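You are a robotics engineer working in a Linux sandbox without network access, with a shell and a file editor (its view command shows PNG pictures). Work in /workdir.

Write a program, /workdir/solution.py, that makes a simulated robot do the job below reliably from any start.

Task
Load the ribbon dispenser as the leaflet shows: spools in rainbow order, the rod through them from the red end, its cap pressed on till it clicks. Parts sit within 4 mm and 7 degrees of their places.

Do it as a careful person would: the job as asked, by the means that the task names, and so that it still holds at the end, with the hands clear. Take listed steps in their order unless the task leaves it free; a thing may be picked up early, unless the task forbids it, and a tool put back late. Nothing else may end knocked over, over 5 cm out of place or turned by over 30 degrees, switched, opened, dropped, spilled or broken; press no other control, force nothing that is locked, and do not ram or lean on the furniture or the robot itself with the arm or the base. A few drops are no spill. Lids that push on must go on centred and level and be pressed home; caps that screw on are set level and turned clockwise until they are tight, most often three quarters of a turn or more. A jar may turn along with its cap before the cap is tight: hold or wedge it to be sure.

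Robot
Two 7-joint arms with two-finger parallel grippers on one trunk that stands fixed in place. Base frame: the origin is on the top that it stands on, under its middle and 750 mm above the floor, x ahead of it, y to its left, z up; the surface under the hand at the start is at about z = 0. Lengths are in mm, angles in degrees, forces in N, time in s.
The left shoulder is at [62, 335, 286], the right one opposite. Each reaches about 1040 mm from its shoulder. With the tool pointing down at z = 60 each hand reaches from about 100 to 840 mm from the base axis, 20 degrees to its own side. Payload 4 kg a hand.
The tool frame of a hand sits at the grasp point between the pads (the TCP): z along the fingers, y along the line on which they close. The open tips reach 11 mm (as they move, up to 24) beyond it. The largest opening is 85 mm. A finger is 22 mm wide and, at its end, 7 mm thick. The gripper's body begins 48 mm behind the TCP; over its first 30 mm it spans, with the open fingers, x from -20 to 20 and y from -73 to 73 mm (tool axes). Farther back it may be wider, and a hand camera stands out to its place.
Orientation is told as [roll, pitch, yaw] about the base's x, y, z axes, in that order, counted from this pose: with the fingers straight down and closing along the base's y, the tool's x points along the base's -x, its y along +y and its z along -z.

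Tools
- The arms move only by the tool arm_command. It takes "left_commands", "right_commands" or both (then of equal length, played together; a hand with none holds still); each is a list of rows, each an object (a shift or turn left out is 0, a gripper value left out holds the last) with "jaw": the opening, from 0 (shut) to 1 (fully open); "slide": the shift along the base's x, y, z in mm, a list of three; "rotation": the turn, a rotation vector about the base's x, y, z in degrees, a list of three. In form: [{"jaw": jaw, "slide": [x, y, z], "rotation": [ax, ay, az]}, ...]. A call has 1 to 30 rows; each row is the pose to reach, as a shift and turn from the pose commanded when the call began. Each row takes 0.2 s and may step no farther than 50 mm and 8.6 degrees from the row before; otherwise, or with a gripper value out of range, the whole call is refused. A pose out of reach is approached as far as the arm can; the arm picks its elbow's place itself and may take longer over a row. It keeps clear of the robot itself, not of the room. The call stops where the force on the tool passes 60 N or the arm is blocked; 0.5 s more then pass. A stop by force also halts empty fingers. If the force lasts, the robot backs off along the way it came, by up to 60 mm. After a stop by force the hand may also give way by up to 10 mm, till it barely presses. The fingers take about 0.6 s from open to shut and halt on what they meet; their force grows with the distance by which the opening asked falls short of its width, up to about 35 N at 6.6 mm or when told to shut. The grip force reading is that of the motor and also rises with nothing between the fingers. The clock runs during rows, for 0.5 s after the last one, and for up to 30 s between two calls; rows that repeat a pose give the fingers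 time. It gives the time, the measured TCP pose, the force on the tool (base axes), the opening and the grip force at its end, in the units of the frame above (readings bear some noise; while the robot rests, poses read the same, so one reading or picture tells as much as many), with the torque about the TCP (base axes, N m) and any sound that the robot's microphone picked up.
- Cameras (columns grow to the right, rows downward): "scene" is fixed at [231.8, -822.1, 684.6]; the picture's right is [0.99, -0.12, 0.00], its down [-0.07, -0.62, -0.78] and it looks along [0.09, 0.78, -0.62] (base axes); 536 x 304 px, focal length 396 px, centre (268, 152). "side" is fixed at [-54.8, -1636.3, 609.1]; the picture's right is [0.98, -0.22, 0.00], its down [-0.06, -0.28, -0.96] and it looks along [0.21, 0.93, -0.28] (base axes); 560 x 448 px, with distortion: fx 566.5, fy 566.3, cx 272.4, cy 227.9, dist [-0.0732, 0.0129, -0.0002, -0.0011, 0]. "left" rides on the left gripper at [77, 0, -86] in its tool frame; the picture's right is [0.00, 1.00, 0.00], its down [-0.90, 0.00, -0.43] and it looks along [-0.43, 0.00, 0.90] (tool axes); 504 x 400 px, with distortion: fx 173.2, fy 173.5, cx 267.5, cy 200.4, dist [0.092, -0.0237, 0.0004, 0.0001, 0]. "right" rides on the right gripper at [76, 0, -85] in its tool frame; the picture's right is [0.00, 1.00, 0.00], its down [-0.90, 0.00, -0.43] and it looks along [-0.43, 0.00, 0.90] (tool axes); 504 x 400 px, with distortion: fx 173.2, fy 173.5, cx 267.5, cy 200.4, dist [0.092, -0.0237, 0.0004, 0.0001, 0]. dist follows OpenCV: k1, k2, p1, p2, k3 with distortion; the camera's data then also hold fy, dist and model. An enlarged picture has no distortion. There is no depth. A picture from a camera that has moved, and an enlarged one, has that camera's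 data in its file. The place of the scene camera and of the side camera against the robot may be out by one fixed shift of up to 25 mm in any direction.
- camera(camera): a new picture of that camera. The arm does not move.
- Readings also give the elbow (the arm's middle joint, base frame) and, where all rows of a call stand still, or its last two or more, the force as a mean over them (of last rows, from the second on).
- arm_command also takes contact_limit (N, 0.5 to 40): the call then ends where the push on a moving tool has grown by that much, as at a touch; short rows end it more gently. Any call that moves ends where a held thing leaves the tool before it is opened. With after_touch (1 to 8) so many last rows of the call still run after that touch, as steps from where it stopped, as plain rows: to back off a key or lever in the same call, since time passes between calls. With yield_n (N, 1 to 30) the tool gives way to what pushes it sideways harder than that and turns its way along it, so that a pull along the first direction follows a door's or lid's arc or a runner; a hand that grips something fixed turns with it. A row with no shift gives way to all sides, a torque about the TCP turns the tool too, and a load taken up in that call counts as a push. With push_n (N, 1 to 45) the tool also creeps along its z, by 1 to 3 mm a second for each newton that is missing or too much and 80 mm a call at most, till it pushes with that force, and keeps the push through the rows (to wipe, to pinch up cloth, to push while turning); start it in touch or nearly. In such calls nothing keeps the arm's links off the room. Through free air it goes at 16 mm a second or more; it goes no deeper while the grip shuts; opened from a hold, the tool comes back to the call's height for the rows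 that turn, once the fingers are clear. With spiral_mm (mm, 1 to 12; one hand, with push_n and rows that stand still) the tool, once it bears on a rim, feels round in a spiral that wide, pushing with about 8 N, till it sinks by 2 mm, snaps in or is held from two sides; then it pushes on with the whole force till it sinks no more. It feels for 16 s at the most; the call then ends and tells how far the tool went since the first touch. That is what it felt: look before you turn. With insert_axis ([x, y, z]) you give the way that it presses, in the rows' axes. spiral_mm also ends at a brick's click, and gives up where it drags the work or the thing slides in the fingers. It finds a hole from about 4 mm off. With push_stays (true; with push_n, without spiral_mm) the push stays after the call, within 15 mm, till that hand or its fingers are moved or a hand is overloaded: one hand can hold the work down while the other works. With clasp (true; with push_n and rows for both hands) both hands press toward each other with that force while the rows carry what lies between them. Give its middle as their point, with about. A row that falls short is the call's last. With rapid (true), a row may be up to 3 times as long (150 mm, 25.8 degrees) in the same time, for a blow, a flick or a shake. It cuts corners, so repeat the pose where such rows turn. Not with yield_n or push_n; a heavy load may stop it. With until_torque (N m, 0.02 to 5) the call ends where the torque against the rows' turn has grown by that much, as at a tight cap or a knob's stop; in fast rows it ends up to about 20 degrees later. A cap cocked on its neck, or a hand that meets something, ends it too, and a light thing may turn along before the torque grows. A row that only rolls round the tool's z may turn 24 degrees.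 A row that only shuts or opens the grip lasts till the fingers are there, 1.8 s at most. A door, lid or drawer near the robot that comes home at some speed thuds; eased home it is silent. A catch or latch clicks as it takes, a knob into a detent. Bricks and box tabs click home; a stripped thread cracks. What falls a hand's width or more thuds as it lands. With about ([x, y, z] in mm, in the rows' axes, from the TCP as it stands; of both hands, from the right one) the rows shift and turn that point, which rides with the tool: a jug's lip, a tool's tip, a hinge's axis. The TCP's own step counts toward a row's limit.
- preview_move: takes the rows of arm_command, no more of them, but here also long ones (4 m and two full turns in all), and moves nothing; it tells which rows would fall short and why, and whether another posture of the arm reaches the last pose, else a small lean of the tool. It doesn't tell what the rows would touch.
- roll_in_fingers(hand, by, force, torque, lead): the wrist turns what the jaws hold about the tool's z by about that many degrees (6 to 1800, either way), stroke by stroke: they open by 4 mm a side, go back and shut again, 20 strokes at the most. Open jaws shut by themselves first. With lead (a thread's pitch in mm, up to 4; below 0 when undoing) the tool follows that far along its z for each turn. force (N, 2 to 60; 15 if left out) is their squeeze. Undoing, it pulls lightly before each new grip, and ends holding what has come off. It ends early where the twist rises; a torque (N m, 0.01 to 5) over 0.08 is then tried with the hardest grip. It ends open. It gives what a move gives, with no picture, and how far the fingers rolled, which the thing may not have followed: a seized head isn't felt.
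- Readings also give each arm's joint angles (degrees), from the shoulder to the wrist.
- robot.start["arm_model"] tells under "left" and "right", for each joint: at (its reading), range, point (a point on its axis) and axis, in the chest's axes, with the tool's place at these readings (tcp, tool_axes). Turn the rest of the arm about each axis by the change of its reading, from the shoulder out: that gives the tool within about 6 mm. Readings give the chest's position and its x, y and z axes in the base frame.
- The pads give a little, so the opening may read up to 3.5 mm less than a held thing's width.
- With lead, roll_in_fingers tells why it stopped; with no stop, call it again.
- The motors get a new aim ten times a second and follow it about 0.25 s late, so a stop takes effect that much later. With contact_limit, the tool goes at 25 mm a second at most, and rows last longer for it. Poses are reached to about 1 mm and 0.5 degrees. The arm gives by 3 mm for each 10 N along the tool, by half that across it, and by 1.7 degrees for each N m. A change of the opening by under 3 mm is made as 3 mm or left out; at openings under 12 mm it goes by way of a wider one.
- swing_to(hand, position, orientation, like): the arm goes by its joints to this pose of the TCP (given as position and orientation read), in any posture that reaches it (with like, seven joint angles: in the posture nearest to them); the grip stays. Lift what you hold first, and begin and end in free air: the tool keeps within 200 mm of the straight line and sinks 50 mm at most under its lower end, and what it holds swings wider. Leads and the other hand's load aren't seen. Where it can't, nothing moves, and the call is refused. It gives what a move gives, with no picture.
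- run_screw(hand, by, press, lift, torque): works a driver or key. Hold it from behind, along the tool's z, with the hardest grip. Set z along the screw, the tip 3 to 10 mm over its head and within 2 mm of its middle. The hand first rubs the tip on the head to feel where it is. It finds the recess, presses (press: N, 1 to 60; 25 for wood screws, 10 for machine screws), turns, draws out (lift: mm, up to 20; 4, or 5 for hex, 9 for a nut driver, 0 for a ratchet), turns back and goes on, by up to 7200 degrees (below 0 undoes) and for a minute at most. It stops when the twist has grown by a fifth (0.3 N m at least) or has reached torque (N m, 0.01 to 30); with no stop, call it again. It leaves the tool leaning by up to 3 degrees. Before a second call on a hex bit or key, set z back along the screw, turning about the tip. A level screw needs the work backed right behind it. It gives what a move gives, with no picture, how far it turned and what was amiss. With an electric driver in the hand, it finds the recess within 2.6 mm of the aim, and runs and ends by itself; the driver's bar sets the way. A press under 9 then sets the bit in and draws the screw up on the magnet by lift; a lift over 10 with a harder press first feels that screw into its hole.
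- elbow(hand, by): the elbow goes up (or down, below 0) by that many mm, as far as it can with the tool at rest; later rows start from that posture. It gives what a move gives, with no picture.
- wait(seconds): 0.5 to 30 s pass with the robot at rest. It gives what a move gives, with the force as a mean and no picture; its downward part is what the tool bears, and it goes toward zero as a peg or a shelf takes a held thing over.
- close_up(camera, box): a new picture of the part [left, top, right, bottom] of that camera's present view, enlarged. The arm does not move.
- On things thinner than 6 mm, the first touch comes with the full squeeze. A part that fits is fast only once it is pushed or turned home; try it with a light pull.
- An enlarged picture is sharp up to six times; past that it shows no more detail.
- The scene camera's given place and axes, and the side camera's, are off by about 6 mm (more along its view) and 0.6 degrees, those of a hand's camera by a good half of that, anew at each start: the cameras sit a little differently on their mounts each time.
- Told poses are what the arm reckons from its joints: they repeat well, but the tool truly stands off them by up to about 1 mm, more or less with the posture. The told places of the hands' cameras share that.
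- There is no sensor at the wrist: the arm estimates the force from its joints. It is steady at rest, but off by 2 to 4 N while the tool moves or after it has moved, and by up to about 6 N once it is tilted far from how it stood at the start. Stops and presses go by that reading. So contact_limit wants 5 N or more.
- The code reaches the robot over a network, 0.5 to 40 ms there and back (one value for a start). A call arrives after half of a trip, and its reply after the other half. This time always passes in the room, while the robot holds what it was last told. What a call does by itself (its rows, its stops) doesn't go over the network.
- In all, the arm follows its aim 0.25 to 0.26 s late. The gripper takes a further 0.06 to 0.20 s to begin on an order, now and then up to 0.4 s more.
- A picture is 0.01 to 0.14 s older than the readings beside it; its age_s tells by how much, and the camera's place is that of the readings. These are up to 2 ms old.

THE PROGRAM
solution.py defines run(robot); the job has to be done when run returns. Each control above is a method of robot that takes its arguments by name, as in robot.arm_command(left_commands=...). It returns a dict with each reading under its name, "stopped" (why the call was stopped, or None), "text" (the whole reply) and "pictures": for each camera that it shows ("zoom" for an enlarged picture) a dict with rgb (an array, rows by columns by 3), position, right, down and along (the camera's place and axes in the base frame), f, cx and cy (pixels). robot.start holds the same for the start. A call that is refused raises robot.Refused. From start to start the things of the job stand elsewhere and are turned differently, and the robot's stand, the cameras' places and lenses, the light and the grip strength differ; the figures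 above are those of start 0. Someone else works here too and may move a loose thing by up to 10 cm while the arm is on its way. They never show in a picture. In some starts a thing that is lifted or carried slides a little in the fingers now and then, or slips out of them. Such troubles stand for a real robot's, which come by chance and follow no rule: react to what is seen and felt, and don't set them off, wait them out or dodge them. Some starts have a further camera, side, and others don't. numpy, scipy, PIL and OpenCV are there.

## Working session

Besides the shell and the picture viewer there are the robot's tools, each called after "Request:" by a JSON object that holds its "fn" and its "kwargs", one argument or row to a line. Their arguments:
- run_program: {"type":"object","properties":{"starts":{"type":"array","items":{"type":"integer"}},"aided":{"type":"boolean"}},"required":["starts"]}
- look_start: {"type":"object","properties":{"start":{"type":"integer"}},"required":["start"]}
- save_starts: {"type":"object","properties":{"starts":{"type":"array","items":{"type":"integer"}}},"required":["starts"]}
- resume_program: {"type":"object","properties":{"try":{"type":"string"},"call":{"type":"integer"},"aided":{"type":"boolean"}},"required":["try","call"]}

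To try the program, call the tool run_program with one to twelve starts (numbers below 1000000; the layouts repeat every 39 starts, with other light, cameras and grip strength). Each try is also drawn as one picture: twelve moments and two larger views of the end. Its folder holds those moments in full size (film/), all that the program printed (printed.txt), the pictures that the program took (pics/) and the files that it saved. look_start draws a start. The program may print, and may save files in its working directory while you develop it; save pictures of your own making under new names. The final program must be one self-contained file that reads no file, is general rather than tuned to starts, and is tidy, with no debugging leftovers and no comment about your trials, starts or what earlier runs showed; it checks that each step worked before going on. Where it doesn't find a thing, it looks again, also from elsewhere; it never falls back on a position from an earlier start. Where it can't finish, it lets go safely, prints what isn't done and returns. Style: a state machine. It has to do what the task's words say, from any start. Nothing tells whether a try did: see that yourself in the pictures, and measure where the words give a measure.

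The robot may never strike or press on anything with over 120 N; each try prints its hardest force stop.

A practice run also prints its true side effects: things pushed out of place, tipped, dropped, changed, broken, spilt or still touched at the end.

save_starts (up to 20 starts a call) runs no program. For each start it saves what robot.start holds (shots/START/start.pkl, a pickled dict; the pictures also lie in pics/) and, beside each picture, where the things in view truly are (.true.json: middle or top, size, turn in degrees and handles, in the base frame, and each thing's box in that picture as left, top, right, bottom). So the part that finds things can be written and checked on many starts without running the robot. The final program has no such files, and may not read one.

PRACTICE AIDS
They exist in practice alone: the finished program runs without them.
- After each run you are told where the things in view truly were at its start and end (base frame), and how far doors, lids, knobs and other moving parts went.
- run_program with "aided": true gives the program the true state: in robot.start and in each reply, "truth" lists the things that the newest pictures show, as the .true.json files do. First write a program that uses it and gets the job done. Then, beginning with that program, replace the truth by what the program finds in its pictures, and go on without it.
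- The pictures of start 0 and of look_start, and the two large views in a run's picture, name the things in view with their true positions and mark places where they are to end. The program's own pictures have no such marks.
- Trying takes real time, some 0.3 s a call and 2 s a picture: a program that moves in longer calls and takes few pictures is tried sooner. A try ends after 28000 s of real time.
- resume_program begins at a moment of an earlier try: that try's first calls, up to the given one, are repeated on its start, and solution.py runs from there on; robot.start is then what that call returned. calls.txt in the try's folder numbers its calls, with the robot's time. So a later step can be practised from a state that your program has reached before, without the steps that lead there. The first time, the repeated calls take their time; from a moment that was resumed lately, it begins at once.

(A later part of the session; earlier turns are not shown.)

```bash
cd /workdir && cat src/d_arms.py src/e_planner.py
```

```text
# ---------------------------------------------------------------------- arms

TOOL_DOWN = np.diag([-1.0, 1.0, -1.0])
FULL_GAP, FINGER_HALF = 85.0, 11.0
MAST = np.vstack([balls(lattice((0,), (0,), (20, 60, 100)), 48),
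                  balls(lattice((-90, -45, 0, 15), (0,), (130,)), 42),
                  balls(135 * Z + np.outer(range(40, 760, 40), (-0.255, 0, 0.967)), 28),
                  balls((-190, 0, 880), 130)])


def finger_reach(gap):
    """How far the fingertips stand beyond the TCP at an opening."""
    return np.sqrt(57.5 ** 2 - (gap / 2 - 5.5) ** 2) - 33


@lru_cache(maxsize=None)
def hand_balls(gap):
    """Balls that fill the fingers, the gripper, its camera and the wrist, in the tool frame."""
    half, tip = gap / 2, finger_reach(gap)
    knuckle = np.array([0, half + 8, tip - 43])
    finger = np.vstack([
        balls(lattice((-8, 0, 8), (half + 3.3,), tip - np.array([3, 10, 18, 27])), 3.6),
        balls(lattice((-2, 2), (half + 7,), tip - np.array([12, 21, 30])), 6.5),
        balls(np.linspace((0, half + 22, tip - 48), (0, 45 + half / 3, -78), 3), 15),
        balls(lattice((-9, 9), (0,), (0,)) + knuckle, 10), balls((0, 30, -75), 21)])
    body = np.vstack([balls(lattice((0,), (-10, 10), (-70,)), 23), balls((0, 0, -105), 39),
                      balls(lattice((0,), (0,), range(-135, -320, -35)), 46),
                      balls(lattice((83,), (-8, 8), (-99,)), 23), balls((55, 0, -115), 18),
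                      balls(lattice((58,), (-25, 0, 25), (-154,)), 29),
                      balls(lattice((-38,), (0,), (-92, -112)), 20)])
    return np.vstack([finger, finger * (1, -1, 1, 1), body])


def placed_balls(pose, filling):
    centres = placed(pose, filling[:, :3])
    return np.concatenate([centres, np.broadcast_to(filling[:, 3:], (*centres.shape[:-1], 1))], -1)


def ball_gaps(sets, others):
    """For each set of balls, the gap to the nearest of the other balls."""
    flat = sets.reshape(-1, 4)
    gaps = (cdist(flat[:, :3], others[:, :3]) - others[:, 3]).min(axis=1) - flat[:, 3]
    return gaps.reshape(len(sets), -1).min(axis=1)


class Chain:
    """The kinematics of one arm, for stacks of postures."""

    def __init__(self, model, chest):
        self.told, self.limits = np.array(model["at"]), np.array(model["range"]).T
        self.points = placed(chest, [*model["point"], model["tcp"]])
        self.axes = unit(np.array(model["axis"]) @ chest[:3, :3].T)
        self.tool = Rotation.from_matrix(chest[:3, :3] @ np.array(model["tool_axes"]).T).as_matrix()
        (pose,), (joints,), (axes,) = self.forward(np.zeros((1, 7)))
        self.signs, self.upright = np.sign(axes[:, 1] + axes[:, 2]), pose[:3, :3]
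        self.shoulder = np.array([*joints[0, :2], joints[1, 2]])
        self.lengths = np.diff([*joints[1::2, 2], pose[2, 3]])
        self.column = balls(np.linspace(self.shoulder * (1, 1, 0.05), self.shoulder, 8), 50)

    def forward(self, postures):
        """The tool's poses, and the joints' places and axes."""
        change = np.radians(postures - self.told)[..., None, None]
        rotation = np.tile(np.eye(3), (len(postures), 1, 1))
        point, joints, axes = np.tile(self.points[0], (len(postures), 1)), [], []
        for j, axis in enumerate(self.axes):
            joints.append(point)
            axes.append(rotation @ axis)
            cross = np.cross(np.eye(3), axis)
            rotation = rotation @ (np.eye(3) + np.sin(change[:, j]) * cross
                                   + (1 - np.cos(change[:, j])) * (cross @ cross))
            point = point + rotation @ (self.points[j + 1] - self.points[j])
        return make_pose(point, rotation @ self.tool), np.stack(joints, 1), np.stack(axes, 1)

    def follow(self, postures, poses, steps=4):
        """The nearest postures that give the poses, and which of them get there."""
        for _ in range(steps):
            now, joints, axes = self.forward(postures)
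            twist = np.cross(now[:, :3, :3], poses[:, :3, :3], axis=1).sum(axis=2) / 2
            miss = np.hstack([(poses - now)[:, :3, 3] / 300, twist])
            effect = np.concatenate([np.cross(axes, now[:, None, :3, 3] - joints) / 300, axes], 2)
            square = effect.transpose(0, 2, 1) @ effect + 1e-3 * np.eye(6)
            postures = postures + np.degrees(effect @ np.linalg.solve(square, miss[..., None]))[..., 0]
        return postures, np.linalg.norm(miss, axis=1) < 0.01

    def solve(self, poses):
        """Postures for the poses: their pose's index, their elbow's swivel, their angles."""
        upper, fore, hand = self.lengths
        swivels = np.arange(-80, 81, 20)
        index, swivel = np.repeat(np.arange(len(poses)), len(swivels)), np.tile(swivels, len(poses))
        reach = poses[index, :3, 3] - hand * poses[index, :3, 2] - self.shoulder
        span = np.linalg.norm(reach, axis=1, keepdims=True).clip(upper - fore + 1, upper + fore - 1)
        along = (upper ** 2 - fore ** 2 + span ** 2) / (2 * span)
        side = unit(np.cross(Z, reach))
        lean = np.radians(swivel)[:, None]
        out = np.cos(lean) * np.cross(unit(reach), side) + np.sin(lean) * side
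        first = unit(along * unit(reach) + np.sqrt(upper ** 2 - along ** 2) * out)
        second = unit(reach - upper * first)
        hinge = unit(np.cross(first, second))
        frames = [np.stack([np.cross(hinge, z), hinge, z], axis=2) for z in (first, second)]
        wrist = frames[1].transpose(0, 2, 1) @ poses[index, :3, :3] @ self.upright.T
        bend = np.degrees(np.arccos((first * second).sum(axis=1, keepdims=True).clip(-1, 1)))
        postures = np.vstack([np.hstack([a, bend, b]) for a, b in
                              product(self.ball_joint(frames[0]), self.ball_joint(wrist))])
        postures = (postures * self.signs + 180) % 360 - 180
        fit = self.leeway(postures).min(axis=1) > 3
        return np.tile(index, 4)[fit], np.tile(swivel, 4)[fit], postures[fit]

    @staticmethod
    def ball_joint(r):
        """Both sets of turns about z, y and z that make each rotation."""
        turns = np.degrees(np.column_stack([np.arctan2(r[:, 1, 2], r[:, 0, 2]),
                                            np.arccos(r[:, 2, 2].clip(-1, 1)),
                                            np.arctan2(r[:, 2, 1], -r[:, 2, 0])]))
        return turns, turns * (1, -1, 1) + (180, 0, 180)

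    def leeway(self, postures):
        return np.minimum(postures - self.limits[0], self.limits[1] - postures)

    def link_balls(self, joints):
        """Balls along the upper arm and the forearm."""
        share = np.linspace(0, 1, 8)[1:, None]
        centres = np.concatenate([joints[:, a, None] * (1 - share) + joints[:, b, None] * share
                                  for a, b in ((1, 3), (3, 5))], axis=1)
        return np.concatenate([centres, np.full((*centres.shape[:2], 1), 52.0)], axis=2)


class Arm:
    """One arm: its readings, what it holds, and its plain moves."""

    def __init__(self, robot, name):
        self.robot, self.name, self.other, self.lens = robot, name, None, Lens()
        start = robot.start
        chest = make_pose(start["chest position"], np.array(start["chest axes"]).T)
        self.chain = Chain(start["arm_model"][name], chest)
        self.read(start)
        self.mount = np.linalg.inv(self.pose) @ camera_pose(start["pictures"][name])
        self.load = None   # the held thing, with its pose in the tool frame
        self.claim = None  # the balls of the space that it needs while it may not be sent away

    def read(self, reply):
        tilt = Rotation.from_euler("xyz", reply[f"{self.name}_orientation"], degrees=True)
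        self.pose = make_pose(reply[f"{self.name}_position"], tilt.as_matrix() @ TOOL_DOWN)
        self.posture = np.array(reply[f"{self.name}_joint angles"], float)
        self.force = np.array(reply[f"{self.name}_force"], float)
        self.gap = float(np.clip(reply[f"{self.name}_finger_gap"], 0, FULL_GAP))

    def take_in(self, reply):
        self.read(reply)
        self.other.read(reply)
        return reply

    @property
    def carried(self):
        return Thing(self.load.name, self.pose @ self.load.pose)

    def hold(self, pose):
        """Notes where the load is now."""
        self.load = Thing(self.load.name, np.linalg.inv(self.pose) @ pose)

    def filling(self):
        """The balls of the hand and of its load, in the tool frame."""
        return hand_filling(self.gap, self.load)

    def body(self, postures=None, filling=None):
        """The balls of the links and the hand, for each posture."""
        poses, joints, _ = self.chain.forward(self.posture[None] if postures is None else postures)
        hands = placed_balls(poses, self.filling() if filling is None else filling)
        return np.concatenate([self.chain.link_balls(joints), hands], axis=1)

    def command(self, rows, **limits):
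        return self.take_in(self.robot.arm_command(**{f"{self.name}_commands": rows}, **limits))

    def glide(self, pose, step=30.0, **limits):
        """Moves the tool straight to a pose and returns the reply."""
        shift, twist = difference(self.pose, pose)
        count = int(min(max(np.linalg.norm(shift) / step, np.linalg.norm(twist) / 6), 28)) + 1
        shares = [*(np.arange(count) + 1) / count, 1.0]
        return self.command([{"slide": (shift * share).tolist(), "rotation": (twist * share).tolist()}
                             for share in shares], **limits)

    def move(self, *poses, **limits):
        """Moves the tool straight to each pose in turn; it is not meant to touch anything."""
        for pose in poses:
            stopped = self.glide(pose, **limits)["stopped"]
            if stopped or distance(self.pose, pose) > 8:
                raise Setback(stopped or f"the {self.name} hand fell short")

    def set_gap(self, gap):
        self.command([{"jaw": float(np.clip(gap / FULL_GAP, 0, 1))}] * 2)

    def swing(self, posture):
        pose = self.chain.forward(posture[None])[0][0]
        tilt = Rotation.from_matrix(pose[:3, :3] @ TOOL_DOWN).as_euler("xyz", degrees=True)
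        return self.take_in(self.robot.swing_to(hand=self.name, position=pose[:3, 3].tolist(),
                                                orientation=tilt.tolist(), like=posture.tolist()))


def hand_filling(gap, load=None):
    hand = hand_balls(round(gap))
    return hand if load is None else np.vstack([hand, placed_balls(load.pose, load.shape.filling)])


# ------------------------------------------------------------------ the room

class Room:
    """The things found so far, and the ground that was seen to be bare table.

    Where no bare table was seen, something unknown stands: a low thing if the patch
    is small, else one of any height.
    """
    CELL, CORNER, CELLS, LOW = 10.0, np.array([-400.0, -1000.0]), (170, 190), 170.0

    def __init__(self):
        self.things = {}
        self.lost = set()  # things that are no longer where they were last seen
        self.fitted = {}   # the poses, in the dispenser's frame, of the parts that sit in it
        self.stood = [np.zeros(3)]  # places where things have stood, so surely on the table
        self.spots = grid(self.CORNER, self.CELLS, self.CELL)
        self.bare = np.zeros(self.CELLS, bool)
        self.margins = np.zeros((*self.CELLS, 2), np.float32)

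    def others(self, *names):
        return [thing for name, thing in self.things.items()
                if name not in names and name not in self.lost]

    def knows(self, name):
        return name in self.things and name not in self.lost

    def put(self, name, pose):
        """Notes where a thing is; what sits in the dispenser moves along with it."""
        if name not in self.things:
            self.stood.append(pose[:3, 3])
        self.things[name] = Thing(name, pose)
        self.lost.discard(name)
        self.fitted.pop(name, None)
        if name == "dispenser":
            self.things.update({part: Thing(part, pose @ seat) for part, seat in self.fitted.items()})

    def fit(self, name, seat):
        self.put(name, self.things["dispenser"].pose @ seat)
        self.fitted[name] = seat

    def lose(self, name):
        self.lost.add(name)
        self.fitted.pop(name, None)

    def travel_left(self, rod):
        """How far a rod has yet to go, if its tip is in the dispenser; else None."""
        if "dispenser" not in self.things:
            return None
        knob, tip = local(self.things["dispenser"].pose, placed(rod.pose, [0 * Z, ROD_TIP * Z]))
        threaded = tip[0] > max(-END_OUTSIDE, knob[0]) and np.hypot(tip[1], tip[2] - HOLE_HEIGHT) < 9
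        return HOMES["rod"][0, 3] - knob[0] if threaded else None

    def imagined(self):
        """A copy in which things can be moved for planning."""
        room = copy(self)
        room.things, room.lost, room.fitted = dict(self.things), set(self.lost), dict(self.fitted)
        return room

    def remove(self, name):
        self.things.pop(name, None)
        self.fitted.pop(name, None)

    def on_table(self, spots):
        return inside_hull(np.array(self.stood), spots, 0)

    def clear(self, cells):
        """Notes cells as free of anything unknown."""
        self.bare |= cells
        free = ndimage.binary_opening(self.bare, np.ones((3, 3)))
        for thing in self.things.values():
            free |= thing.distances(self.spots + 8 * Z) < (10 if thing.name == "leaflet" else 25)
        patches = ndimage.label(~ndimage.binary_closing(free, np.ones((3, 3))))[0]
        areas = np.bincount(patches.ravel())[patches]
        for level, largest in enumerate((12, 250)):
            free = (patches == 0) | (areas <= largest)
            self.margins[..., level] = self.CELL * (ndimage.distance_transform_edt(free)
                                                    - ndimage.distance_transform_edt(~free))

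    def margin(self, points):
        """How far points lie from low unknown things, and from tall ones."""
        cells = (points[..., :2] - self.CORNER) / self.CELL
        return np.moveaxis(lookup(self.margins, cells[..., ::-1]), -1, 0)

    def unknown_gaps(self, centres, radii):
        low, tall = self.margin(centres)
        return np.minimum(np.maximum(low, centres[..., 2] - self.LOW), tall) - radii - 5

    def gaps(self, sets, things, robot_balls):
        """For each set of balls, its gaps to the table, the unknown, the robot and each thing."""
        centres, radii = sets[..., :3], sets[..., 3]
        gaps = [(centres[..., 2] - radii).min(axis=1), self.unknown_gaps(centres, radii).min(axis=1),
                ball_gaps(sets, robot_balls) - 12]
        for thing in things:
            corners = placed(thing.pose, thing.shape.corners)
            near = centres[..., 2] - radii < corners[:, 2].max() + 50
            spread = radii[near][:, None] + 50
            near[near] = np.all((centres[near] > corners.min(axis=0) - spread)
                                & (centres[near] < corners.max(axis=0) + spread), axis=1)
            each = np.full(radii.shape, 50.0)
            each[near] = thing.distances(centres[near]) - radii[near]
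            gaps.append(each.min(axis=1))
        return np.column_stack(gaps)


# ------------------------------------------------------------------ planning

# A route is a few tool poses that are joined by straight moves, with the load that
# it is meant for. An option holds an arm's postures for the first and the last pose.
Route = namedtuple("Route", "poses cost load")
Option = namedtuple("Option", "cost arm route posture last")


def route_by(pose, *shifts, cost=0.0, load=None):
    """The route through a pose shifted in each of these ways, or to the pose alone."""
    return Route([shifted(pose, shift) for shift in shifts or (0,)], cost, load)


def travel(start, end):
    """The cost of going from one posture to another."""
    return np.abs(end - start).max(axis=-1) / 70


def best_first(options):
    return sorted(options, key=lambda option: option.cost + travel(option.arm.posture, option.posture))


def dearer(options, extra):
    return [option._replace(cost=option.cost + extra) for option in options]


def stops_along(routes, spacing):
    """The same number of poses along each route, about that far apart."""
    keys = np.array([route.poses for route in routes]).swapaxes(0, 1)
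    stops = [keys[0]]
    for a, b in zip(keys, keys[1:]):
        shift = b[:, :3, 3] - a[:, :3, 3]
        twist = Rotation.from_matrix(b[:, :3, :3] @ a[:, :3, :3].swapaxes(1, 2)).as_rotvec(degrees=True)
        count = int(np.linalg.norm(np.hstack([shift, 3 * twist]), axis=1).max() / spacing) + 1
        stops += [make_pose(a[:, :3, 3] + shift * share, turn(twist * share) @ a[:, :3, :3])
                  for share in (np.arange(count) + 1) / count]
    return np.stack(stops, axis=1)


class Planner:
    """Chooses postures for routes, and leads the arms there without touching anything."""
    BERTHS = 22.0, 9.0  # how far a path keeps from things: by choice, and at the least

    def __init__(self, room, arms):
        self.room, self.arms, self.rng = room, arms, np.random.default_rng(0)
        self.trodden = {arm: arm.posture[None] for arm in arms}  # postures on the latest paths

    @staticmethod
    def robot_around(arm, other_balls=None):
        """The balls of the robot that an arm has to keep clear of."""
        parts = MAST, arm.other.chain.column, arm.other.claim, other_balls
        return np.vstack([part for part in parts if part is not None])

    def options(self, arm, routes, filling, things, other_balls=None):
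        """The routes that a hand of this filling can go, each in its best postures, best first."""
        if not routes:
            return []
        around = self.robot_around(arm, other_balls)
        hands = placed_balls(stops_along(routes, 14), filling)
        gaps = self.room.gaps(hands.reshape(len(routes), -1, 4), things,
                              np.vstack([around, arm.chain.column]))
        costs = ([route.cost for route in routes] + 3 * np.exp(-gaps[:, 1:3] / 30).sum(axis=1)
                 + 4 * np.exp(-gaps[:, 3:].clip(-9) / 6).sum(axis=1))
        free = np.flatnonzero(gaps.min(axis=1) > 0.3)
        if not len(free):
            return []
        stops = stops_along([routes[i] for i in free], 60)
        index, swivel, postures = arm.chain.solve(stops[:, 0])
        strain, first = np.zeros(len(index)), None
        for k in range(stops.shape[1]):
            if not len(index):
                return []
            postures, fine = arm.chain.follow(postures, stops[index, k])
            first = postures if first is None else first
            leeway = arm.chain.leeway(postures)
            links = arm.chain.link_balls(arm.chain.forward(postures)[1])
            gaps = self.room.gaps(links, things, around).clip(-9)
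            straight = np.abs(postures[:, 1::2])
            strain = np.maximum(strain, 4 * np.exp(-leeway.clip(0) / 10).sum(axis=1)
                                + 3 * np.exp(-straight / 12).sum(axis=1)
                                + 3 * np.exp(-gaps[:, :3] / 30).sum(axis=1))
            fine &= (leeway.min(axis=1) > 7) & (gaps.min(axis=1) > 5) & (straight[:, 1] > 15)
            index, swivel, postures, first, strain = (
                part[fine] for part in (index, swivel, postures, first, strain))
        total = costs[free[index]] + strain + (swivel / 45) ** 2
        return [Option(total[i], arm, routes[free[index[i]]], first[i], postures[i])
                for i in np.argsort(total + travel(arm.posture, first))[:40]]

    def gaps(self, arm, postures, around):
        """The gaps of a whole arm in each posture, the last one to the arm itself."""
        body = arm.body(postures)
        upper, hand = body[:, :5], body[:, 14:]
        own = np.linalg.norm(upper[:, :, None, :3] - hand[:, None, :, :3], axis=3) - hand[:, None, :, 3]
        own = np.minimum(own.min(axis=(1, 2)) - 52, ball_gaps(body[:, 7:], arm.chain.column))
        return np.column_stack([self.room.gaps(body, self.room.others(), around), own])

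    @staticmethod
    def between(start, end):
        return np.linspace(start, end, int(np.abs(end - start).max() / 2.5) + 3)

    def waypoints(self, arm, ends):
        """Postures that a path may lead through: above either end, strewn between, or trodden."""
        poses = arm.chain.forward(ends)[0]
        points, raised = [], ends
        for rise in range(50, 251, 50):
            raised, fine = arm.chain.follow(raised, shifted(poses, rise * Z))
            points.append(raised[fine])
        anchors = np.vstack([ends, *points])
        picks = anchors[self.rng.integers(len(anchors), size=(2, 240))]
        share = self.rng.uniform(size=(240, 7))
        noise = self.rng.normal(size=(240, 7)) * self.rng.uniform(3, 40, (240, 1))
        strewn = picks[0] * share + picks[1] * (1 - share) + noise
        points = np.vstack([*points, strewn, self.trodden[arm]])
        return points[(arm.chain.leeway(points).min(axis=1) > 9) & (points[:, 3] > 20)]

    def path(self, arm, goal, around):
        """Postures that lead to the goal by straight lines of the joints, or None."""
        paths = (self.path_with(berth, arm, goal, around) for berth in self.BERTHS)
        return next((path for path in paths if path is not None), None)

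    def path_with(self, berth, arm, goal, around):
        ends = np.array([arm.posture, goal])
        end_gaps, end_places = self.gaps(arm, ends, around), arm.chain.forward(ends)[0][:, :3, 3]

        def passable(postures):
            """Near either end the arm may be as close to things as it is there."""
            away = cdist(arm.chain.forward(postures)[0][:, :3, 3], end_places)
            needed = (end_gaps - 4 + 0.12 * away[..., None]).min(axis=1).clip(None, berth)
            return np.all(self.gaps(arm, postures, around) >= needed, axis=1)

        if end_gaps[1, 2] < 0:
            return None
        if passable(self.between(*ends)).all():
            return ends
        points = self.waypoints(arm, ends)
        points = np.vstack([ends, points[passable(points)]])
        heights = arm.chain.forward(points)[0][:, 2, 3].clip(250) - 250
        lengths = (cdist(points, points, "chebyshev") + 0.3 * cdist(points, points) + 25
                   + 0.1 * (heights + heights[:, None]))
        checked = set()
        for _ in range(250):
            before = dijkstra(lengths, indices=1, return_predecessors=True)[1]
            if before[0] < 0:
                break
            chain = [0]
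            while chain[-1] != 1:
                chain.append(before[chain[-1]])
            for a, b in zip(chain, chain[1:]):
                if (a, b) not in checked and not passable(self.between(points[a], points[b])).all():
                    lengths[a, b] = lengths[b, a] = np.inf
                    break
                checked.add((a, b))
            else:
                self.trodden[arm] = np.vstack([self.trodden[arm][-40:], points[chain[1:-1]]])
                return points[chain]
        return None

    def swing(self, arm, start, end):
        """Swings along one line of a path, in parts where the tool would stray or the arm refuses."""
        places = arm.chain.forward(self.between(start, end))[0][:, :3, 3]
        stray = np.linalg.norm(places - np.linspace(places[0], places[-1], len(places)), axis=1)
        short = np.abs(end - start).max() < 20
        if short or (stray.max() < 130 and places[:, 2].min() > places[[0, -1], 2].min() - 25):
            try:
                reply = arm.swing(end)
            except arm.robot.Refused:
                reply = arm.glide(arm.chain.forward(end[None])[0][0]) if short else None
            if reply:
                if reply["stopped"]:
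                    raise Setback(reply["stopped"])
                return
        self.swing(arm, start, (start + end) / 2)
        self.swing(arm, (start + end) / 2, end)

    def lead(self, arm, goal):
        """Leads an arm to a posture around the other arm; tells whether there was a way."""
        path = self.path(arm, goal, self.robot_around(arm, arm.other.body()[0]))
        for start, end in zip(path, path[1:]) if path is not None else ():
            if np.abs(end - start).max() > 0.5:
                self.swing(arm, start, end)
        return path is not None

    def make_way(self, arm, swept):
        """Takes an arm out of the space that the other one is about to sweep."""
        if arm.claim is not None or ball_gaps(arm.body(), swept)[0] > 50:
            return
        foot, routes = arm.chain.shoulder * (1, 1, 0), []
        for out, (reach, height, lean), roll in product(
                circle(1, 0, 18), ((300, 200, 0), (300, 330, 0), (220, 280, -0.4), (420, 330, 0)),
                (-90, 0, 90)):
            pose = aimed(foot + out * reach + height * Z, out * lean - Z, turn(roll * Z) @ out)
            routes.append(route_by(pose, cost=angle(out, X + 0.6 * unit(foot)) / 20))
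        rests = self.options(arm, routes, arm.filling(), self.room.others(), swept)
        for rest in rests[::4]:
            if self.lead(arm, rest.posture):
                return

    def shared_space(self):
        """The balls of the space over the dispenser, where an idle arm would fence the other in."""
        space = balls(lattice((-120, 0, 120), (0,), (80, 200)), 90)
        return [placed_balls(thing.pose, space) for thing in self.room.others() if thing.name == "dispenser"]

    def part_arms(self):
        """Takes the arms out of the shared space and well away from each other."""
        for arm in self.arms * 2:
            self.make_way(arm, np.vstack([arm.other.body()[0] + (0, 0, 0, 60), *self.shared_space()]))

    def reach(self, options):
        """Leads an arm to the start of the best option that it can get to, and returns that."""
        tried = []
        for option in options:
            arm = option.arm
            if len(tried) == 8:
                break
            if any(arm is old.arm and travel(old.posture, option.posture) < 0.4 for old in tried):
                continue
            tried.append(option)
            path = self.path(arm, option.posture, self.robot_around(arm))
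            if path is None:
                continue
            path = [*path, option.last]
            postures = np.vstack([self.between(a, b)[::-3] for a, b in zip(path, path[1:])])
            swept = arm.body(postures).reshape(-1, 4)
            for space in (self.shared_space(), []):
                self.make_way(arm.other, np.vstack([swept[swept[:, 3] > 14], *space]))
            if self.lead(arm, option.posture):
                return option
        raise NoWay("no arm has a free way there")

    def reach_both(self, first, second):
        """Leads both arms to their options, in an order that fences neither of them in."""
        for one, other in ((first, second), (second, first)):
            one.arm.claim = other.arm.claim = None
            with suppress(Setback):
                for option in (one, other):
                    self.reach([option])
                    option.arm.claim = option.arm.body()[0]
                return
        raise NoWay("the arms are in each other's way")
```

```bash
cd /workdir && cat src/f_eyes.py
```

```text
# ------------------------------------------------------------------- looking

# A spool's top seen along a ray of a hand camera; a mark names one spool at one place.
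Sighting = namedtuple("Sighting", "camera told ray mark error")

# A camera may be rolled about a line of sight, and is tipped so that its fingers,
# which begin at this slope below its axis, keep out of the view.
ROLLS = make_pose(np.zeros((8, 3)), turn(np.outer(range(0, 360, 45), Z)) @ turn(-12 * X))
FINGERS_SLOPE = 0.16


def sight_lines(tilts, count=8):
    """Lines of sight from all round, tilted so far from straight down."""
    return [np.sin(tilt) * out - np.cos(tilt) * Z for tilt in np.radians(tilts)
            for out in circle(1, 0, count if tilt else 1)]


def looking_along(views, point, line):
    """Makes those views cheaper that see a point along a line."""
    return [view._replace(cost=view.cost - 14 * abs(
        unit((view.route.poses[0] @ view.arm.mount)[:3, 3] - point) @ line)) for view in views]


class Eyes:
    """Takes pictures with the hand cameras and keeps the room up to date from them."""

    def __init__(self, robot, room, arms, planner):
        self.robot, self.room, self.arms, self.planner = robot, room, arms, planner
        self.first, self.album, self.sightings, self.moves = {}, [], [], Counter()
        self.searched = np.zeros(room.CELLS, bool)
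        self.label_votes = 0.0
        self.confirmed = set()  # the things that the newest picture has shown
        feet = np.vstack([MAST[:7, :3], *(arm.chain.shoulder + circle(90, 0) for arm in arms),
                          *(arm.body()[0, :10, :3] for arm in arms)])
        room.clear(inside_hull(feet, room.spots, 50))
        for name in ("scene", "left", "right"):
            lens = next((arm.lens for arm in arms if arm.name == name), Lens())
            self.first[name] = Picture(robot.start["pictures"][name], lens, self.robot_balls())
            self.first[name].balance()
            self.map_ground(self.first[name])

    def robot_balls(self):
        parts = [np.vstack([arm.chain.column, arm.body(filling=hand_filling(arm.gap))[0]])
                 for arm in self.arms]
        return np.vstack([MAST, *parts])

    def covers(self, *names):
        """The things that may hide the named ones, held things included."""
        held = [arm.carried for arm in self.arms if arm.load and arm.load.name not in names]
        return self.room.others("rod rest", *names) + held

    def close_up(self, arm, points, border=15.0):
        """An enlarged picture of the points, with a border of so many mm round them."""
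        view = copy(self.first[arm.name])
        view.told = arm.pose @ arm.mount
        pixels = view.project(points)
        ahead = pixels[:, 0] > -1e4
        if not ahead.any():
            raise Setback(f"the {arm.name} camera looks the wrong way")
        pixels = pixels[ahead].clip(0, view.size)
        middle = (pixels.min(axis=0) + pixels.max(axis=0)) / 2
        half = np.ptp(pixels, axis=0) / 2 + border * view.scale(points[ahead].mean(axis=0))
        half = np.maximum(half, max(36, 0.6 * half.max()))
        box = np.concatenate([(middle - half).clip(0), np.minimum(middle + half, view.size)])
        data = self.robot.close_up(camera=arm.name, box=box.round().tolist())["pictures"]["zoom"]
        return Picture(data, arm.lens, self.robot_balls())

    def views(self, arms, points, lines, distances, covers=()):
        """Options from which a camera has the points in clear view along one of the lines."""
        options = []
        for arm in arms:
            sight = np.linalg.inv(arm.mount)
            robot = np.vstack([MAST, arm.chain.column, arm.other.chain.column])
            if arm.other.claim is not None:
                robot = np.vstack([robot, arm.other.body(filling=hand_filling(arm.other.gap))[0]])
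            routes = []
            for line, (rank, away) in product(lines, enumerate(distances)):
                eye = points.mean(axis=0) - away * line
                rays = balls(np.linspace(points, eye, 30)[2:].reshape(-1, 3), 0)
                if ball_gaps(rays[None], robot) > 0 and not any(
                        cover.hides(eye, points).any() for cover in covers):
                    routes += [route_by(camera @ sight, cost=0.5 * rank + self.staleness(camera))
                               for camera in aimed(eye, line, Z) @ ROLLS
                               if np.all(local(camera, points) @ (0, 1, -FINGERS_SLOPE) < 0)]
            options += self.planner.options(arm, routes, arm.filling(), self.room.others())
        return best_first(options)

    def staleness(self, camera):
        """How much a view repeats the last ones."""
        changes = [np.linalg.norm(difference(picture.told, camera), axis=1) for picture in self.album]
        return sum(3 * np.exp(-shift / 400 - twist / 40) for shift, twist in changes)

    def look_from(self, options):
        """Goes to the best of the views and looks; returns the arm and its picture."""
        arm = self.planner.reach(options).arm
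        return arm, self.look(arm)

    def look(self, arm):
        data = self.robot.camera(camera=arm.name)["pictures"][arm.name]
        picture = Picture(data, arm.lens, self.robot_balls())
        self.notice(picture)
        return picture

    def notice(self, picture):
        """Checks the known things against a picture and seeks the others in it."""
        self.album, self.confirmed = [*self.album[-5:], picture], set()
        held = [arm.load.name for arm in self.arms if arm.load]
        for name, follow, seek in (("dispenser", self.follow_dispenser, self.seek_dispenser),
                                   ("rod", self.follow_rod, self.seek_rod),
                                   *((name, self.follow_part, self.seek_part)
                                     for name in (*RAINBOW, "cap"))):
            if self.room.knows(name):
                follow(name, picture)
            if not self.room.knows(name) and name not in held:
                seek(name, picture)
        if "rod rest" in self.room.things and "leaflet" not in self.room.things:
            self.seek_leaflet()
        self.map_ground(picture)
        self.calibrate()

    def confirm(self, name, pose):
        self.room.put(name, pose)
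        self.confirmed.add(name)

    def explore(self, near):
        """Looks at ground near a point that has not been searched; tells whether any was left."""
        spots = self.room.spots
        reach = np.min([np.linalg.norm(spots - arm.chain.shoulder, axis=2) for arm in self.arms], 0)
        for _ in range(8):
            left = ~self.searched & (reach < 930) & (self.room.margin(spots)[1] > -15)
            left &= spots[..., 0] > -60
            worth = left * (ndimage.gaussian_filter(left * 1.0, 5)
                            * np.exp(-np.linalg.norm(spots - near, axis=2) / 150))
            if not left.any():
                break
            spot = spots[np.unravel_index(worth.argmax(), worth.shape)]
            self.searched |= np.linalg.norm(spots - spot, axis=2) < 70
            views = self.views(self.arms, spot[None] + 30 * Z, sight_lines((0, 20, 40)), (300, 240, 380),
                               [thing for thing in self.room.others() if thing.name == "leaflet"])
            if views:
                self.look_from(views)
                return True
        return False

    def lose(self, name):
        """Starts a new search; the earlier pictures are out of date."""
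        self.room.lose(name)
        self.searched[:] = False
        self.album = self.album[-1:]

    def map_ground(self, picture):
        spots = self.room.spots
        seen = picture.shows(spots.reshape(-1, 3), self.covers()).reshape(self.room.CELLS)
        self.room.clear(seen & is_wood(picture.sample(picture.tones, spots)))
        if any(picture.lens is arm.lens for arm in self.arms):
            offset = picture.eye - spots
            self.searched |= seen & (offset[..., 2] / (offset ** 2).sum(axis=2) > 1 / 650)

    def on_free_ground(self, point):
        return self.room.margin(point)[1] > -15 and not any(
            thing.distances(point[None])[0] < 0 for thing in self.room.others()
            if thing.name == "leaflet")

    @staticmethod
    def in_good_view(picture, thing, covers):
        return (len(traced(picture, thing, freedoms([X]), covers)[0]) > 80
                and np.linalg.norm(picture.eye - thing.position) < 480)

    # The spools and the cap

    def follow_part(self, name, picture):
        thing, covers = self.room.things[name], self.covers(name)
        share = colour_share(picture, thing, covers)
        if share is None or picture.scale(thing.position) < 0.3 or name in self.room.fitted:
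            return
        fit = fit_outline([picture], name, thing.pose, freedoms([8 * X, 8 * Y]), covers)
        seen = Thing(name, fit.pose)
        if miscoloured(picture, seen, covers):
            self.lose(name)
        elif fit.quality > (0.42 if stands_out(picture, seen, covers) else 0.55):
            self.confirm(name, fit.pose)
            self.note_sighting(picture, name, fit)
        elif share < 0.45 and picture.shows(placed(thing.pose, thing.shape.corners)).all():
            self.lose(name)

    def seek_part(self, name, picture):
        covers, best = self.covers(name), None
        if name in self.room.lost and self.room.knows("dispenser") and self.at_home(picture, name):
            self.room.fit(name, HOMES[name])
            return
        for pixel in blobs(picture, name):
            point = picture.on_level(pixel, 20)[0]
            if self.on_free_ground(point) and picture.scale(point) > 0.25:
                fit = self.identify(name, picture, pixel, covers, thorough=name in self.room.lost)
                if fit and (best is None or fit.quality > best.quality):
                    best = fit
        if best:
            self.moves[name] += 1
            self.confirm(name, best.pose)
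            self.note_sighting(picture, name, best)
            if self.room.knows("dispenser") and self.near_home(name, best.pose):
                self.room.fit(name, HOMES[name])

    def identify(self, name, picture, pixel, covers, thorough):
        """The best fit of a spool or the cap at a pixel, if there is a good one."""
        heights = [height for height in (42, 58, 75) if thorough and any(
            thing.distances(picture.on_level(pixel, height))[0] < 30 for thing in covers
            if thing.name in ("dispenser", "rod"))]
        poses, fits = resting_poses(picture, name, pixel, heights)[:None if thorough else 1], []
        if heights and name in RAINBOW and "dispenser" in self.room.things:
            slots = self.room.things["dispenser"].pose @ np.array([HOMES[spool] for spool in RAINBOW])
            slot = slots[np.linalg.norm(picture.project(slots[:, :3, 3]) - pixel, axis=1).argmin()]
            poses.insert(0, (slot, freedoms([3 * slot[:3, 2]])))
        for pose, twists in poses:
            fit = fit_outline([picture], name, pose, twists, covers)
            taken = any(cover.distances(fit.pose[None, :3, 3])[0] < 8 for cover in covers
                        if cover.name in (*RAINBOW, "cap"))
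            seen = Thing(name, fit.pose)
            if (fit.count > 30 and not taken and stands_out(picture, seen, covers)
                    and not miscoloured(picture, seen, covers)):
                fits.append(fit._replace(quality=fit.quality - 0.01 * len(twists)))
                if fit.quality > 0.85:
                    break
        best = max(fits, key=lambda fit: fit.quality, default=None)
        return best if best and best.quality > 0.45 else None

    def examine(self, arm, name):
        """Tells from an enlarged picture how a spool or the cap lies after it was lost."""
        thing = self.room.things[name]
        picture = self.close_up(arm, placed(thing.pose, thing.shape.corners), 20)
        pixel = picture.project(thing.position)
        fit = self.identify(name, picture, pixel, self.covers(name), thorough=True)
        if fit:
            self.confirm(name, fit.pose)
        else:
            self.lose(name)

    def note_sighting(self, picture, name, fit):
        top = fit.pose[:3, 3] + SPOOL_HALF * Z
        offset = picture.eye - top
        away = np.linalg.norm(offset)
        if (name in RAINBOW and on_table(Thing(name, fit.pose)) and fit.quality > 0.6
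                and offset[2] > 0.55 * away):
            camera = [arm.lens for arm in self.arms].index(picture.lens)
            self.sightings.append(Sighting(camera, picture.told, unit(local(picture.pose(), top)),
                                           f"{name} {self.moves[name]}",
                                           0.4 + 0.002 * away ** 2 / offset[2]))

    def calibrate(self):
        """Finds how the hand cameras sit, such that all sightings of each spool agree."""
        if len(self.sightings) < 6:
            return
        cameras, told, rays, marks, errors = map(np.array, zip(*self.sightings))
        marks = np.unique(marks, return_inverse=True)[1]
        blend = (marks == marks[:, None]) / errors ** 2
        blend /= blend.sum(axis=1, keepdims=True)

        def misses(values):
            offsets = values.reshape(2, 6)[cameras]
            poses = told @ make_pose(offsets[:, :3], turn(offsets[:, 3:]))
            eyes, lines = poses[:, :3, 3], (poses[:, :3, :3] @ rays[..., None])[..., 0]
            tops = (eyes + lines * (2 * SPOOL_HALF - eyes[:, 2:]) / lines[:, 2:])[:, :2]
            return np.concatenate([((tops - blend @ tops) / errors[:, None]).ravel(),
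                                   values / np.tile(np.repeat((2.5, 0.3), 3), 2)])

        start = np.concatenate([arm.lens.offset for arm in self.arms])
        offsets = least_squares(misses, start, loss="soft_l1", max_nfev=8).x.reshape(2, 6)
        for arm, offset in zip(self.arms, offsets):
            arm.lens.offset = offset

    def measure_load(self, arm, picture):
        """Measures how a spool or the cap lies in the fingers of the picture's own hand."""
        x, y, z = arm.pose[:3, :3].T
        self.measure(arm, [picture], None, lambda slack: freedoms(
            [4 * slack * x, 1.5 * y, 4 * slack * z], [7 * slack * y]))

    @staticmethod
    def measure(arm, pictures, covers, twists):
        """Fits an arm's load close to where it should be, and with more slack in case it has slid."""
        close, loose = (fit_outline(pictures, arm.load.name, arm.carried.pose, twists(slack), covers)
                        for slack in (1, 3.5))
        best = loose if loose.quality > close.quality + 0.06 else close
        if best.quality < 0.45:
            raise Setback("the part cannot be made out in the fingers")
        arm.hold(best.pose)

    def near_home(self, name, pose):
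        home = self.room.things["dispenser"].pose @ HOMES[name]
        askew = angle(pose[:3, 2], home[:3, 2])
        return distance(pose, home) < 6 and min(askew, 180 - askew) < 11

    def at_home(self, picture, name):
        """Whether a spool is down in its slot, or the cap on the rod; None if it is out of view."""
        home, covers = self.room.things["dispenser"].pose @ HOMES[name], self.covers(name)
        share = colour_share(picture, Thing(name, home), covers)
        if share is None or picture.scale(home[:3, 3]) < 0.45:
            return None
        twists = freedoms([4 * home[:3, 2], 2 * home[:3, 1], 3 * Z], 4 * home[:3, :2].T)
        fit = fit_outline([picture], name, home, twists, covers)
        if fit.count < 25:
            return None
        return bool(fit.quality > 0.33 and share > 0.4 and self.near_home(name, fit.pose))

    # The dispenser

    def refer(self, picture):
        """Corrects a picture's camera pose such that it shows the dispenser where it is known."""
        pose = self.room.things["dispenser"].pose
        fit = fit_outline([picture], "dispenser", pose,
                          freedoms(3 * np.eye(3), [0.3 * X, 0.3 * Y, 0.7 * Z]), self.covers("dispenser"))
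        if fit.quality < 0.25:
            raise Setback("the dispenser cannot be made out")
        picture.correction = pose @ np.linalg.inv(fit.pose) @ picture.correction
        return picture

    def follow_dispenser(self, name, picture):
        thing, covers = self.room.things[name], self.covers(name)
        if not self.in_good_view(picture, thing, covers):
            return
        twists = freedoms([15 * thing.pose[:3, 0], 8 * thing.pose[:3, 1]], [3 * Z])
        fit = fit_outline([picture], name, thing.pose, twists, covers)
        rivals = [fit_outline([picture], name, shifted(fit.pose, fit.pose[:3, 0] * x),
                              freedoms([X, Y], [Z]), covers, search=False)
                  for x in DIVIDERS if x]
        doubt = max(rival.quality * min(rival.count / max(fit.count, 1), 1) for rival in rivals)
        if fit.quality > max(0.3, doubt - 0.03):
            self.confirm(name, fit.pose)
            self.read_label([picture])
        else:
            self.lose(name)

    def seek_dispenser(self, name, _picture):
        covers = self.covers(name, *self.room.fitted)
        fits = [fit_outline(self.album, name, pose, freedoms([14 * X, 14 * Y], [5 * Z]), covers)
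                for score, pose in best_places(name, pale_wood_view(self.album, 28, covers))
                if score > 0.1 and self.on_free_ground(pose[:3, 3])]
        best = max(fits, key=lambda fit: fit.quality, default=None)
        if best and best.quality > (0.3 if self.room.fitted else 0.42) and best.count > 150:
            before = self.room.things.get(name)
            back = before is not None and before.pose[:3, 0] @ best.pose[:3, 0] < 0
            self.room.put(name, best.pose @ make_pose(rotation=turn(180 * back * Z)))
            self.label_votes = 0.0
            self.read_label(self.album)

    def read_label(self, pictures):
        """Turns the dispenser's frame round if its label shows on the other side."""
        pose = self.room.things["dispenser"].pose
        self.label_votes += label_evidence(pictures, pose, self.covers("dispenser"))
        if self.label_votes < 0 and not self.room.fitted:
            self.room.put("dispenser", pose @ make_pose(rotation=turn(180 * Z)))
            self.label_votes *= -1

    # The rod, its rest and the leaflet

    def fit_rod(self, pictures, pose, slack=1.0):
        """Fits the rod where it lies; its quality is the worse of the shaft's and the knob's."""
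        covers, along, across = self.covers("rod"), pose[:3, 2], unit(np.cross(Z, pose[:3, 2]))
        fit = fit_outline(pictures, "rod", pose,
                          freedoms([12 * slack * along, 6 * slack * across], [2 * slack * Z]), covers)
        knob = fit_outline(pictures, "knob", fit.pose, freedoms([3 * along, 2 * across]), covers)
        return fit._replace(quality=min(fit.quality, knob.quality + 0.1))

    def measure_held_rod(self, arm, pictures):
        """Measures how the rod lies in one hand's fingers from the other hand's pictures."""
        along, across = arm.carried.axis, arm.pose[:3, 1]
        up = np.cross(along, across)
        self.measure(arm, pictures, self.covers("rod"), lambda slack: freedoms(
            [4 * slack * along, 1.5 * across, 2 * slack * up], [3 * slack * across, 1.2 * up]))

    def follow_rod(self, name, picture):
        """Follows the rod; once it is threaded, only its knob is left to go by."""
        thing, covers = self.room.things[name], self.covers(name)
        knob_in_view = picture.shows(placed(thing.pose, KNOB.corners), covers).mean()
        if self.room.travel_left(thing) is not None:
            if knob_in_view < 0.85 or picture.scale(thing.position) < 0.7 or "dispenser" not in self.confirmed:
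                return
            twists = freedoms([6 * thing.axis, 2 * unit(np.cross(Z, thing.axis))])
            fit = fit_outline([picture], "knob", thing.pose, twists, covers)
        elif (knob_in_view > 0.7 and picture.scale(thing.position) > 0.4
              and self.in_good_view(picture, thing, covers)):
            fit = self.fit_rod([picture], thing.pose)
        else:
            return
        if fit.quality > 0.25:
            self.confirm_rod(fit.pose)
        elif picture.scale(thing.position) > 0.7:
            self.lose(name)

    def confirm_rod(self, pose):
        """Notes the rod's place, and whether it is at home or on its rest."""
        self.confirm("rod", pose)
        left = self.room.travel_left(self.room.things["rod"])
        if left is not None and left < 8:
            self.room.fit("rod", np.linalg.inv(self.room.things["dispenser"].pose) @ pose)
        elif abs(pose[2, 3] - ROD_REST_HEIGHT) < 0.1:
            middle = placed(pose, [REST_FROM_KNOB * Z])[0] * (1, 1, 0)
            self.room.put("rod rest", aimed(middle, Z, pose[:3, 2]))

    def seek_rod(self, name, picture):
        """Seeks the rod on its rest; once it was lost, also on the table and in the dispenser.

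        It then takes two pictures to tell at which height it lies.
        """
        covers, fits, lost = self.covers(name), [], name in self.room.lost
        for knob, tip in ((ROD_REST_HEIGHT,) * 2, (12, 4))[:1 + lost]:
            view = pale_wood_view(self.album, (knob + tip) / 2, covers)
            for score, pose in best_places(name, view):
                if score > 0.2 and self.on_free_ground(pose[:3, 3]):
                    axis = pose[:3, 0] * ROD_TIP + (tip - knob) * Z
                    fits.append(self.fit_rod(self.album, aimed(pose[:3, 3] + knob * Z, axis, Z), 1.8))
        if lost:
            fits = [fit for fit in fits if parallax(self.album, fit.pose[:3, 3], covers) > 15]
        if lost and "dispenser" in self.confirmed:
            home = self.room.things["dispenser"].pose @ HOMES[name]
            fits += [self.fit_rod([picture], shifted(home, -left * home[:3, 2]), 0.7)
                     for left in range(0, 160, 14)]
        best = max(fits, key=lambda fit: fit.quality, default=None)
        if best and best.quality > 0.42:
            self.confirm_rod(best.pose)

    def seek_leaflet(self):
        """Looks for the leaflet on either side of the rod's rest."""
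        for side in (0, 180):
            pose = self.room.things["rod rest"].pose @ make_pose(rotation=turn(side * Z))
            pose = shifted(pose, 100 * pose[:3, 1])
            fit = fit_outline(self.album, "leaflet", pose, freedoms([40 * X, 40 * Y], [4 * Z]))
            face = placed(fit.pose, lattice(range(-180, 181, 20), (0,), (0,))
                          + 0.1 * np.array([0, LEAFLET_LEAN, LEAFLET_HEIGHT]))
            tones = np.vstack([picture.sample(picture.tones, face[picture.shows(face)])
                               for picture in self.album])
            if fit.quality > 0.55 and fit.count > 70 and is_wood(tones).mean() < 0.3:
                self.room.put("leaflet", fit.pose)
```

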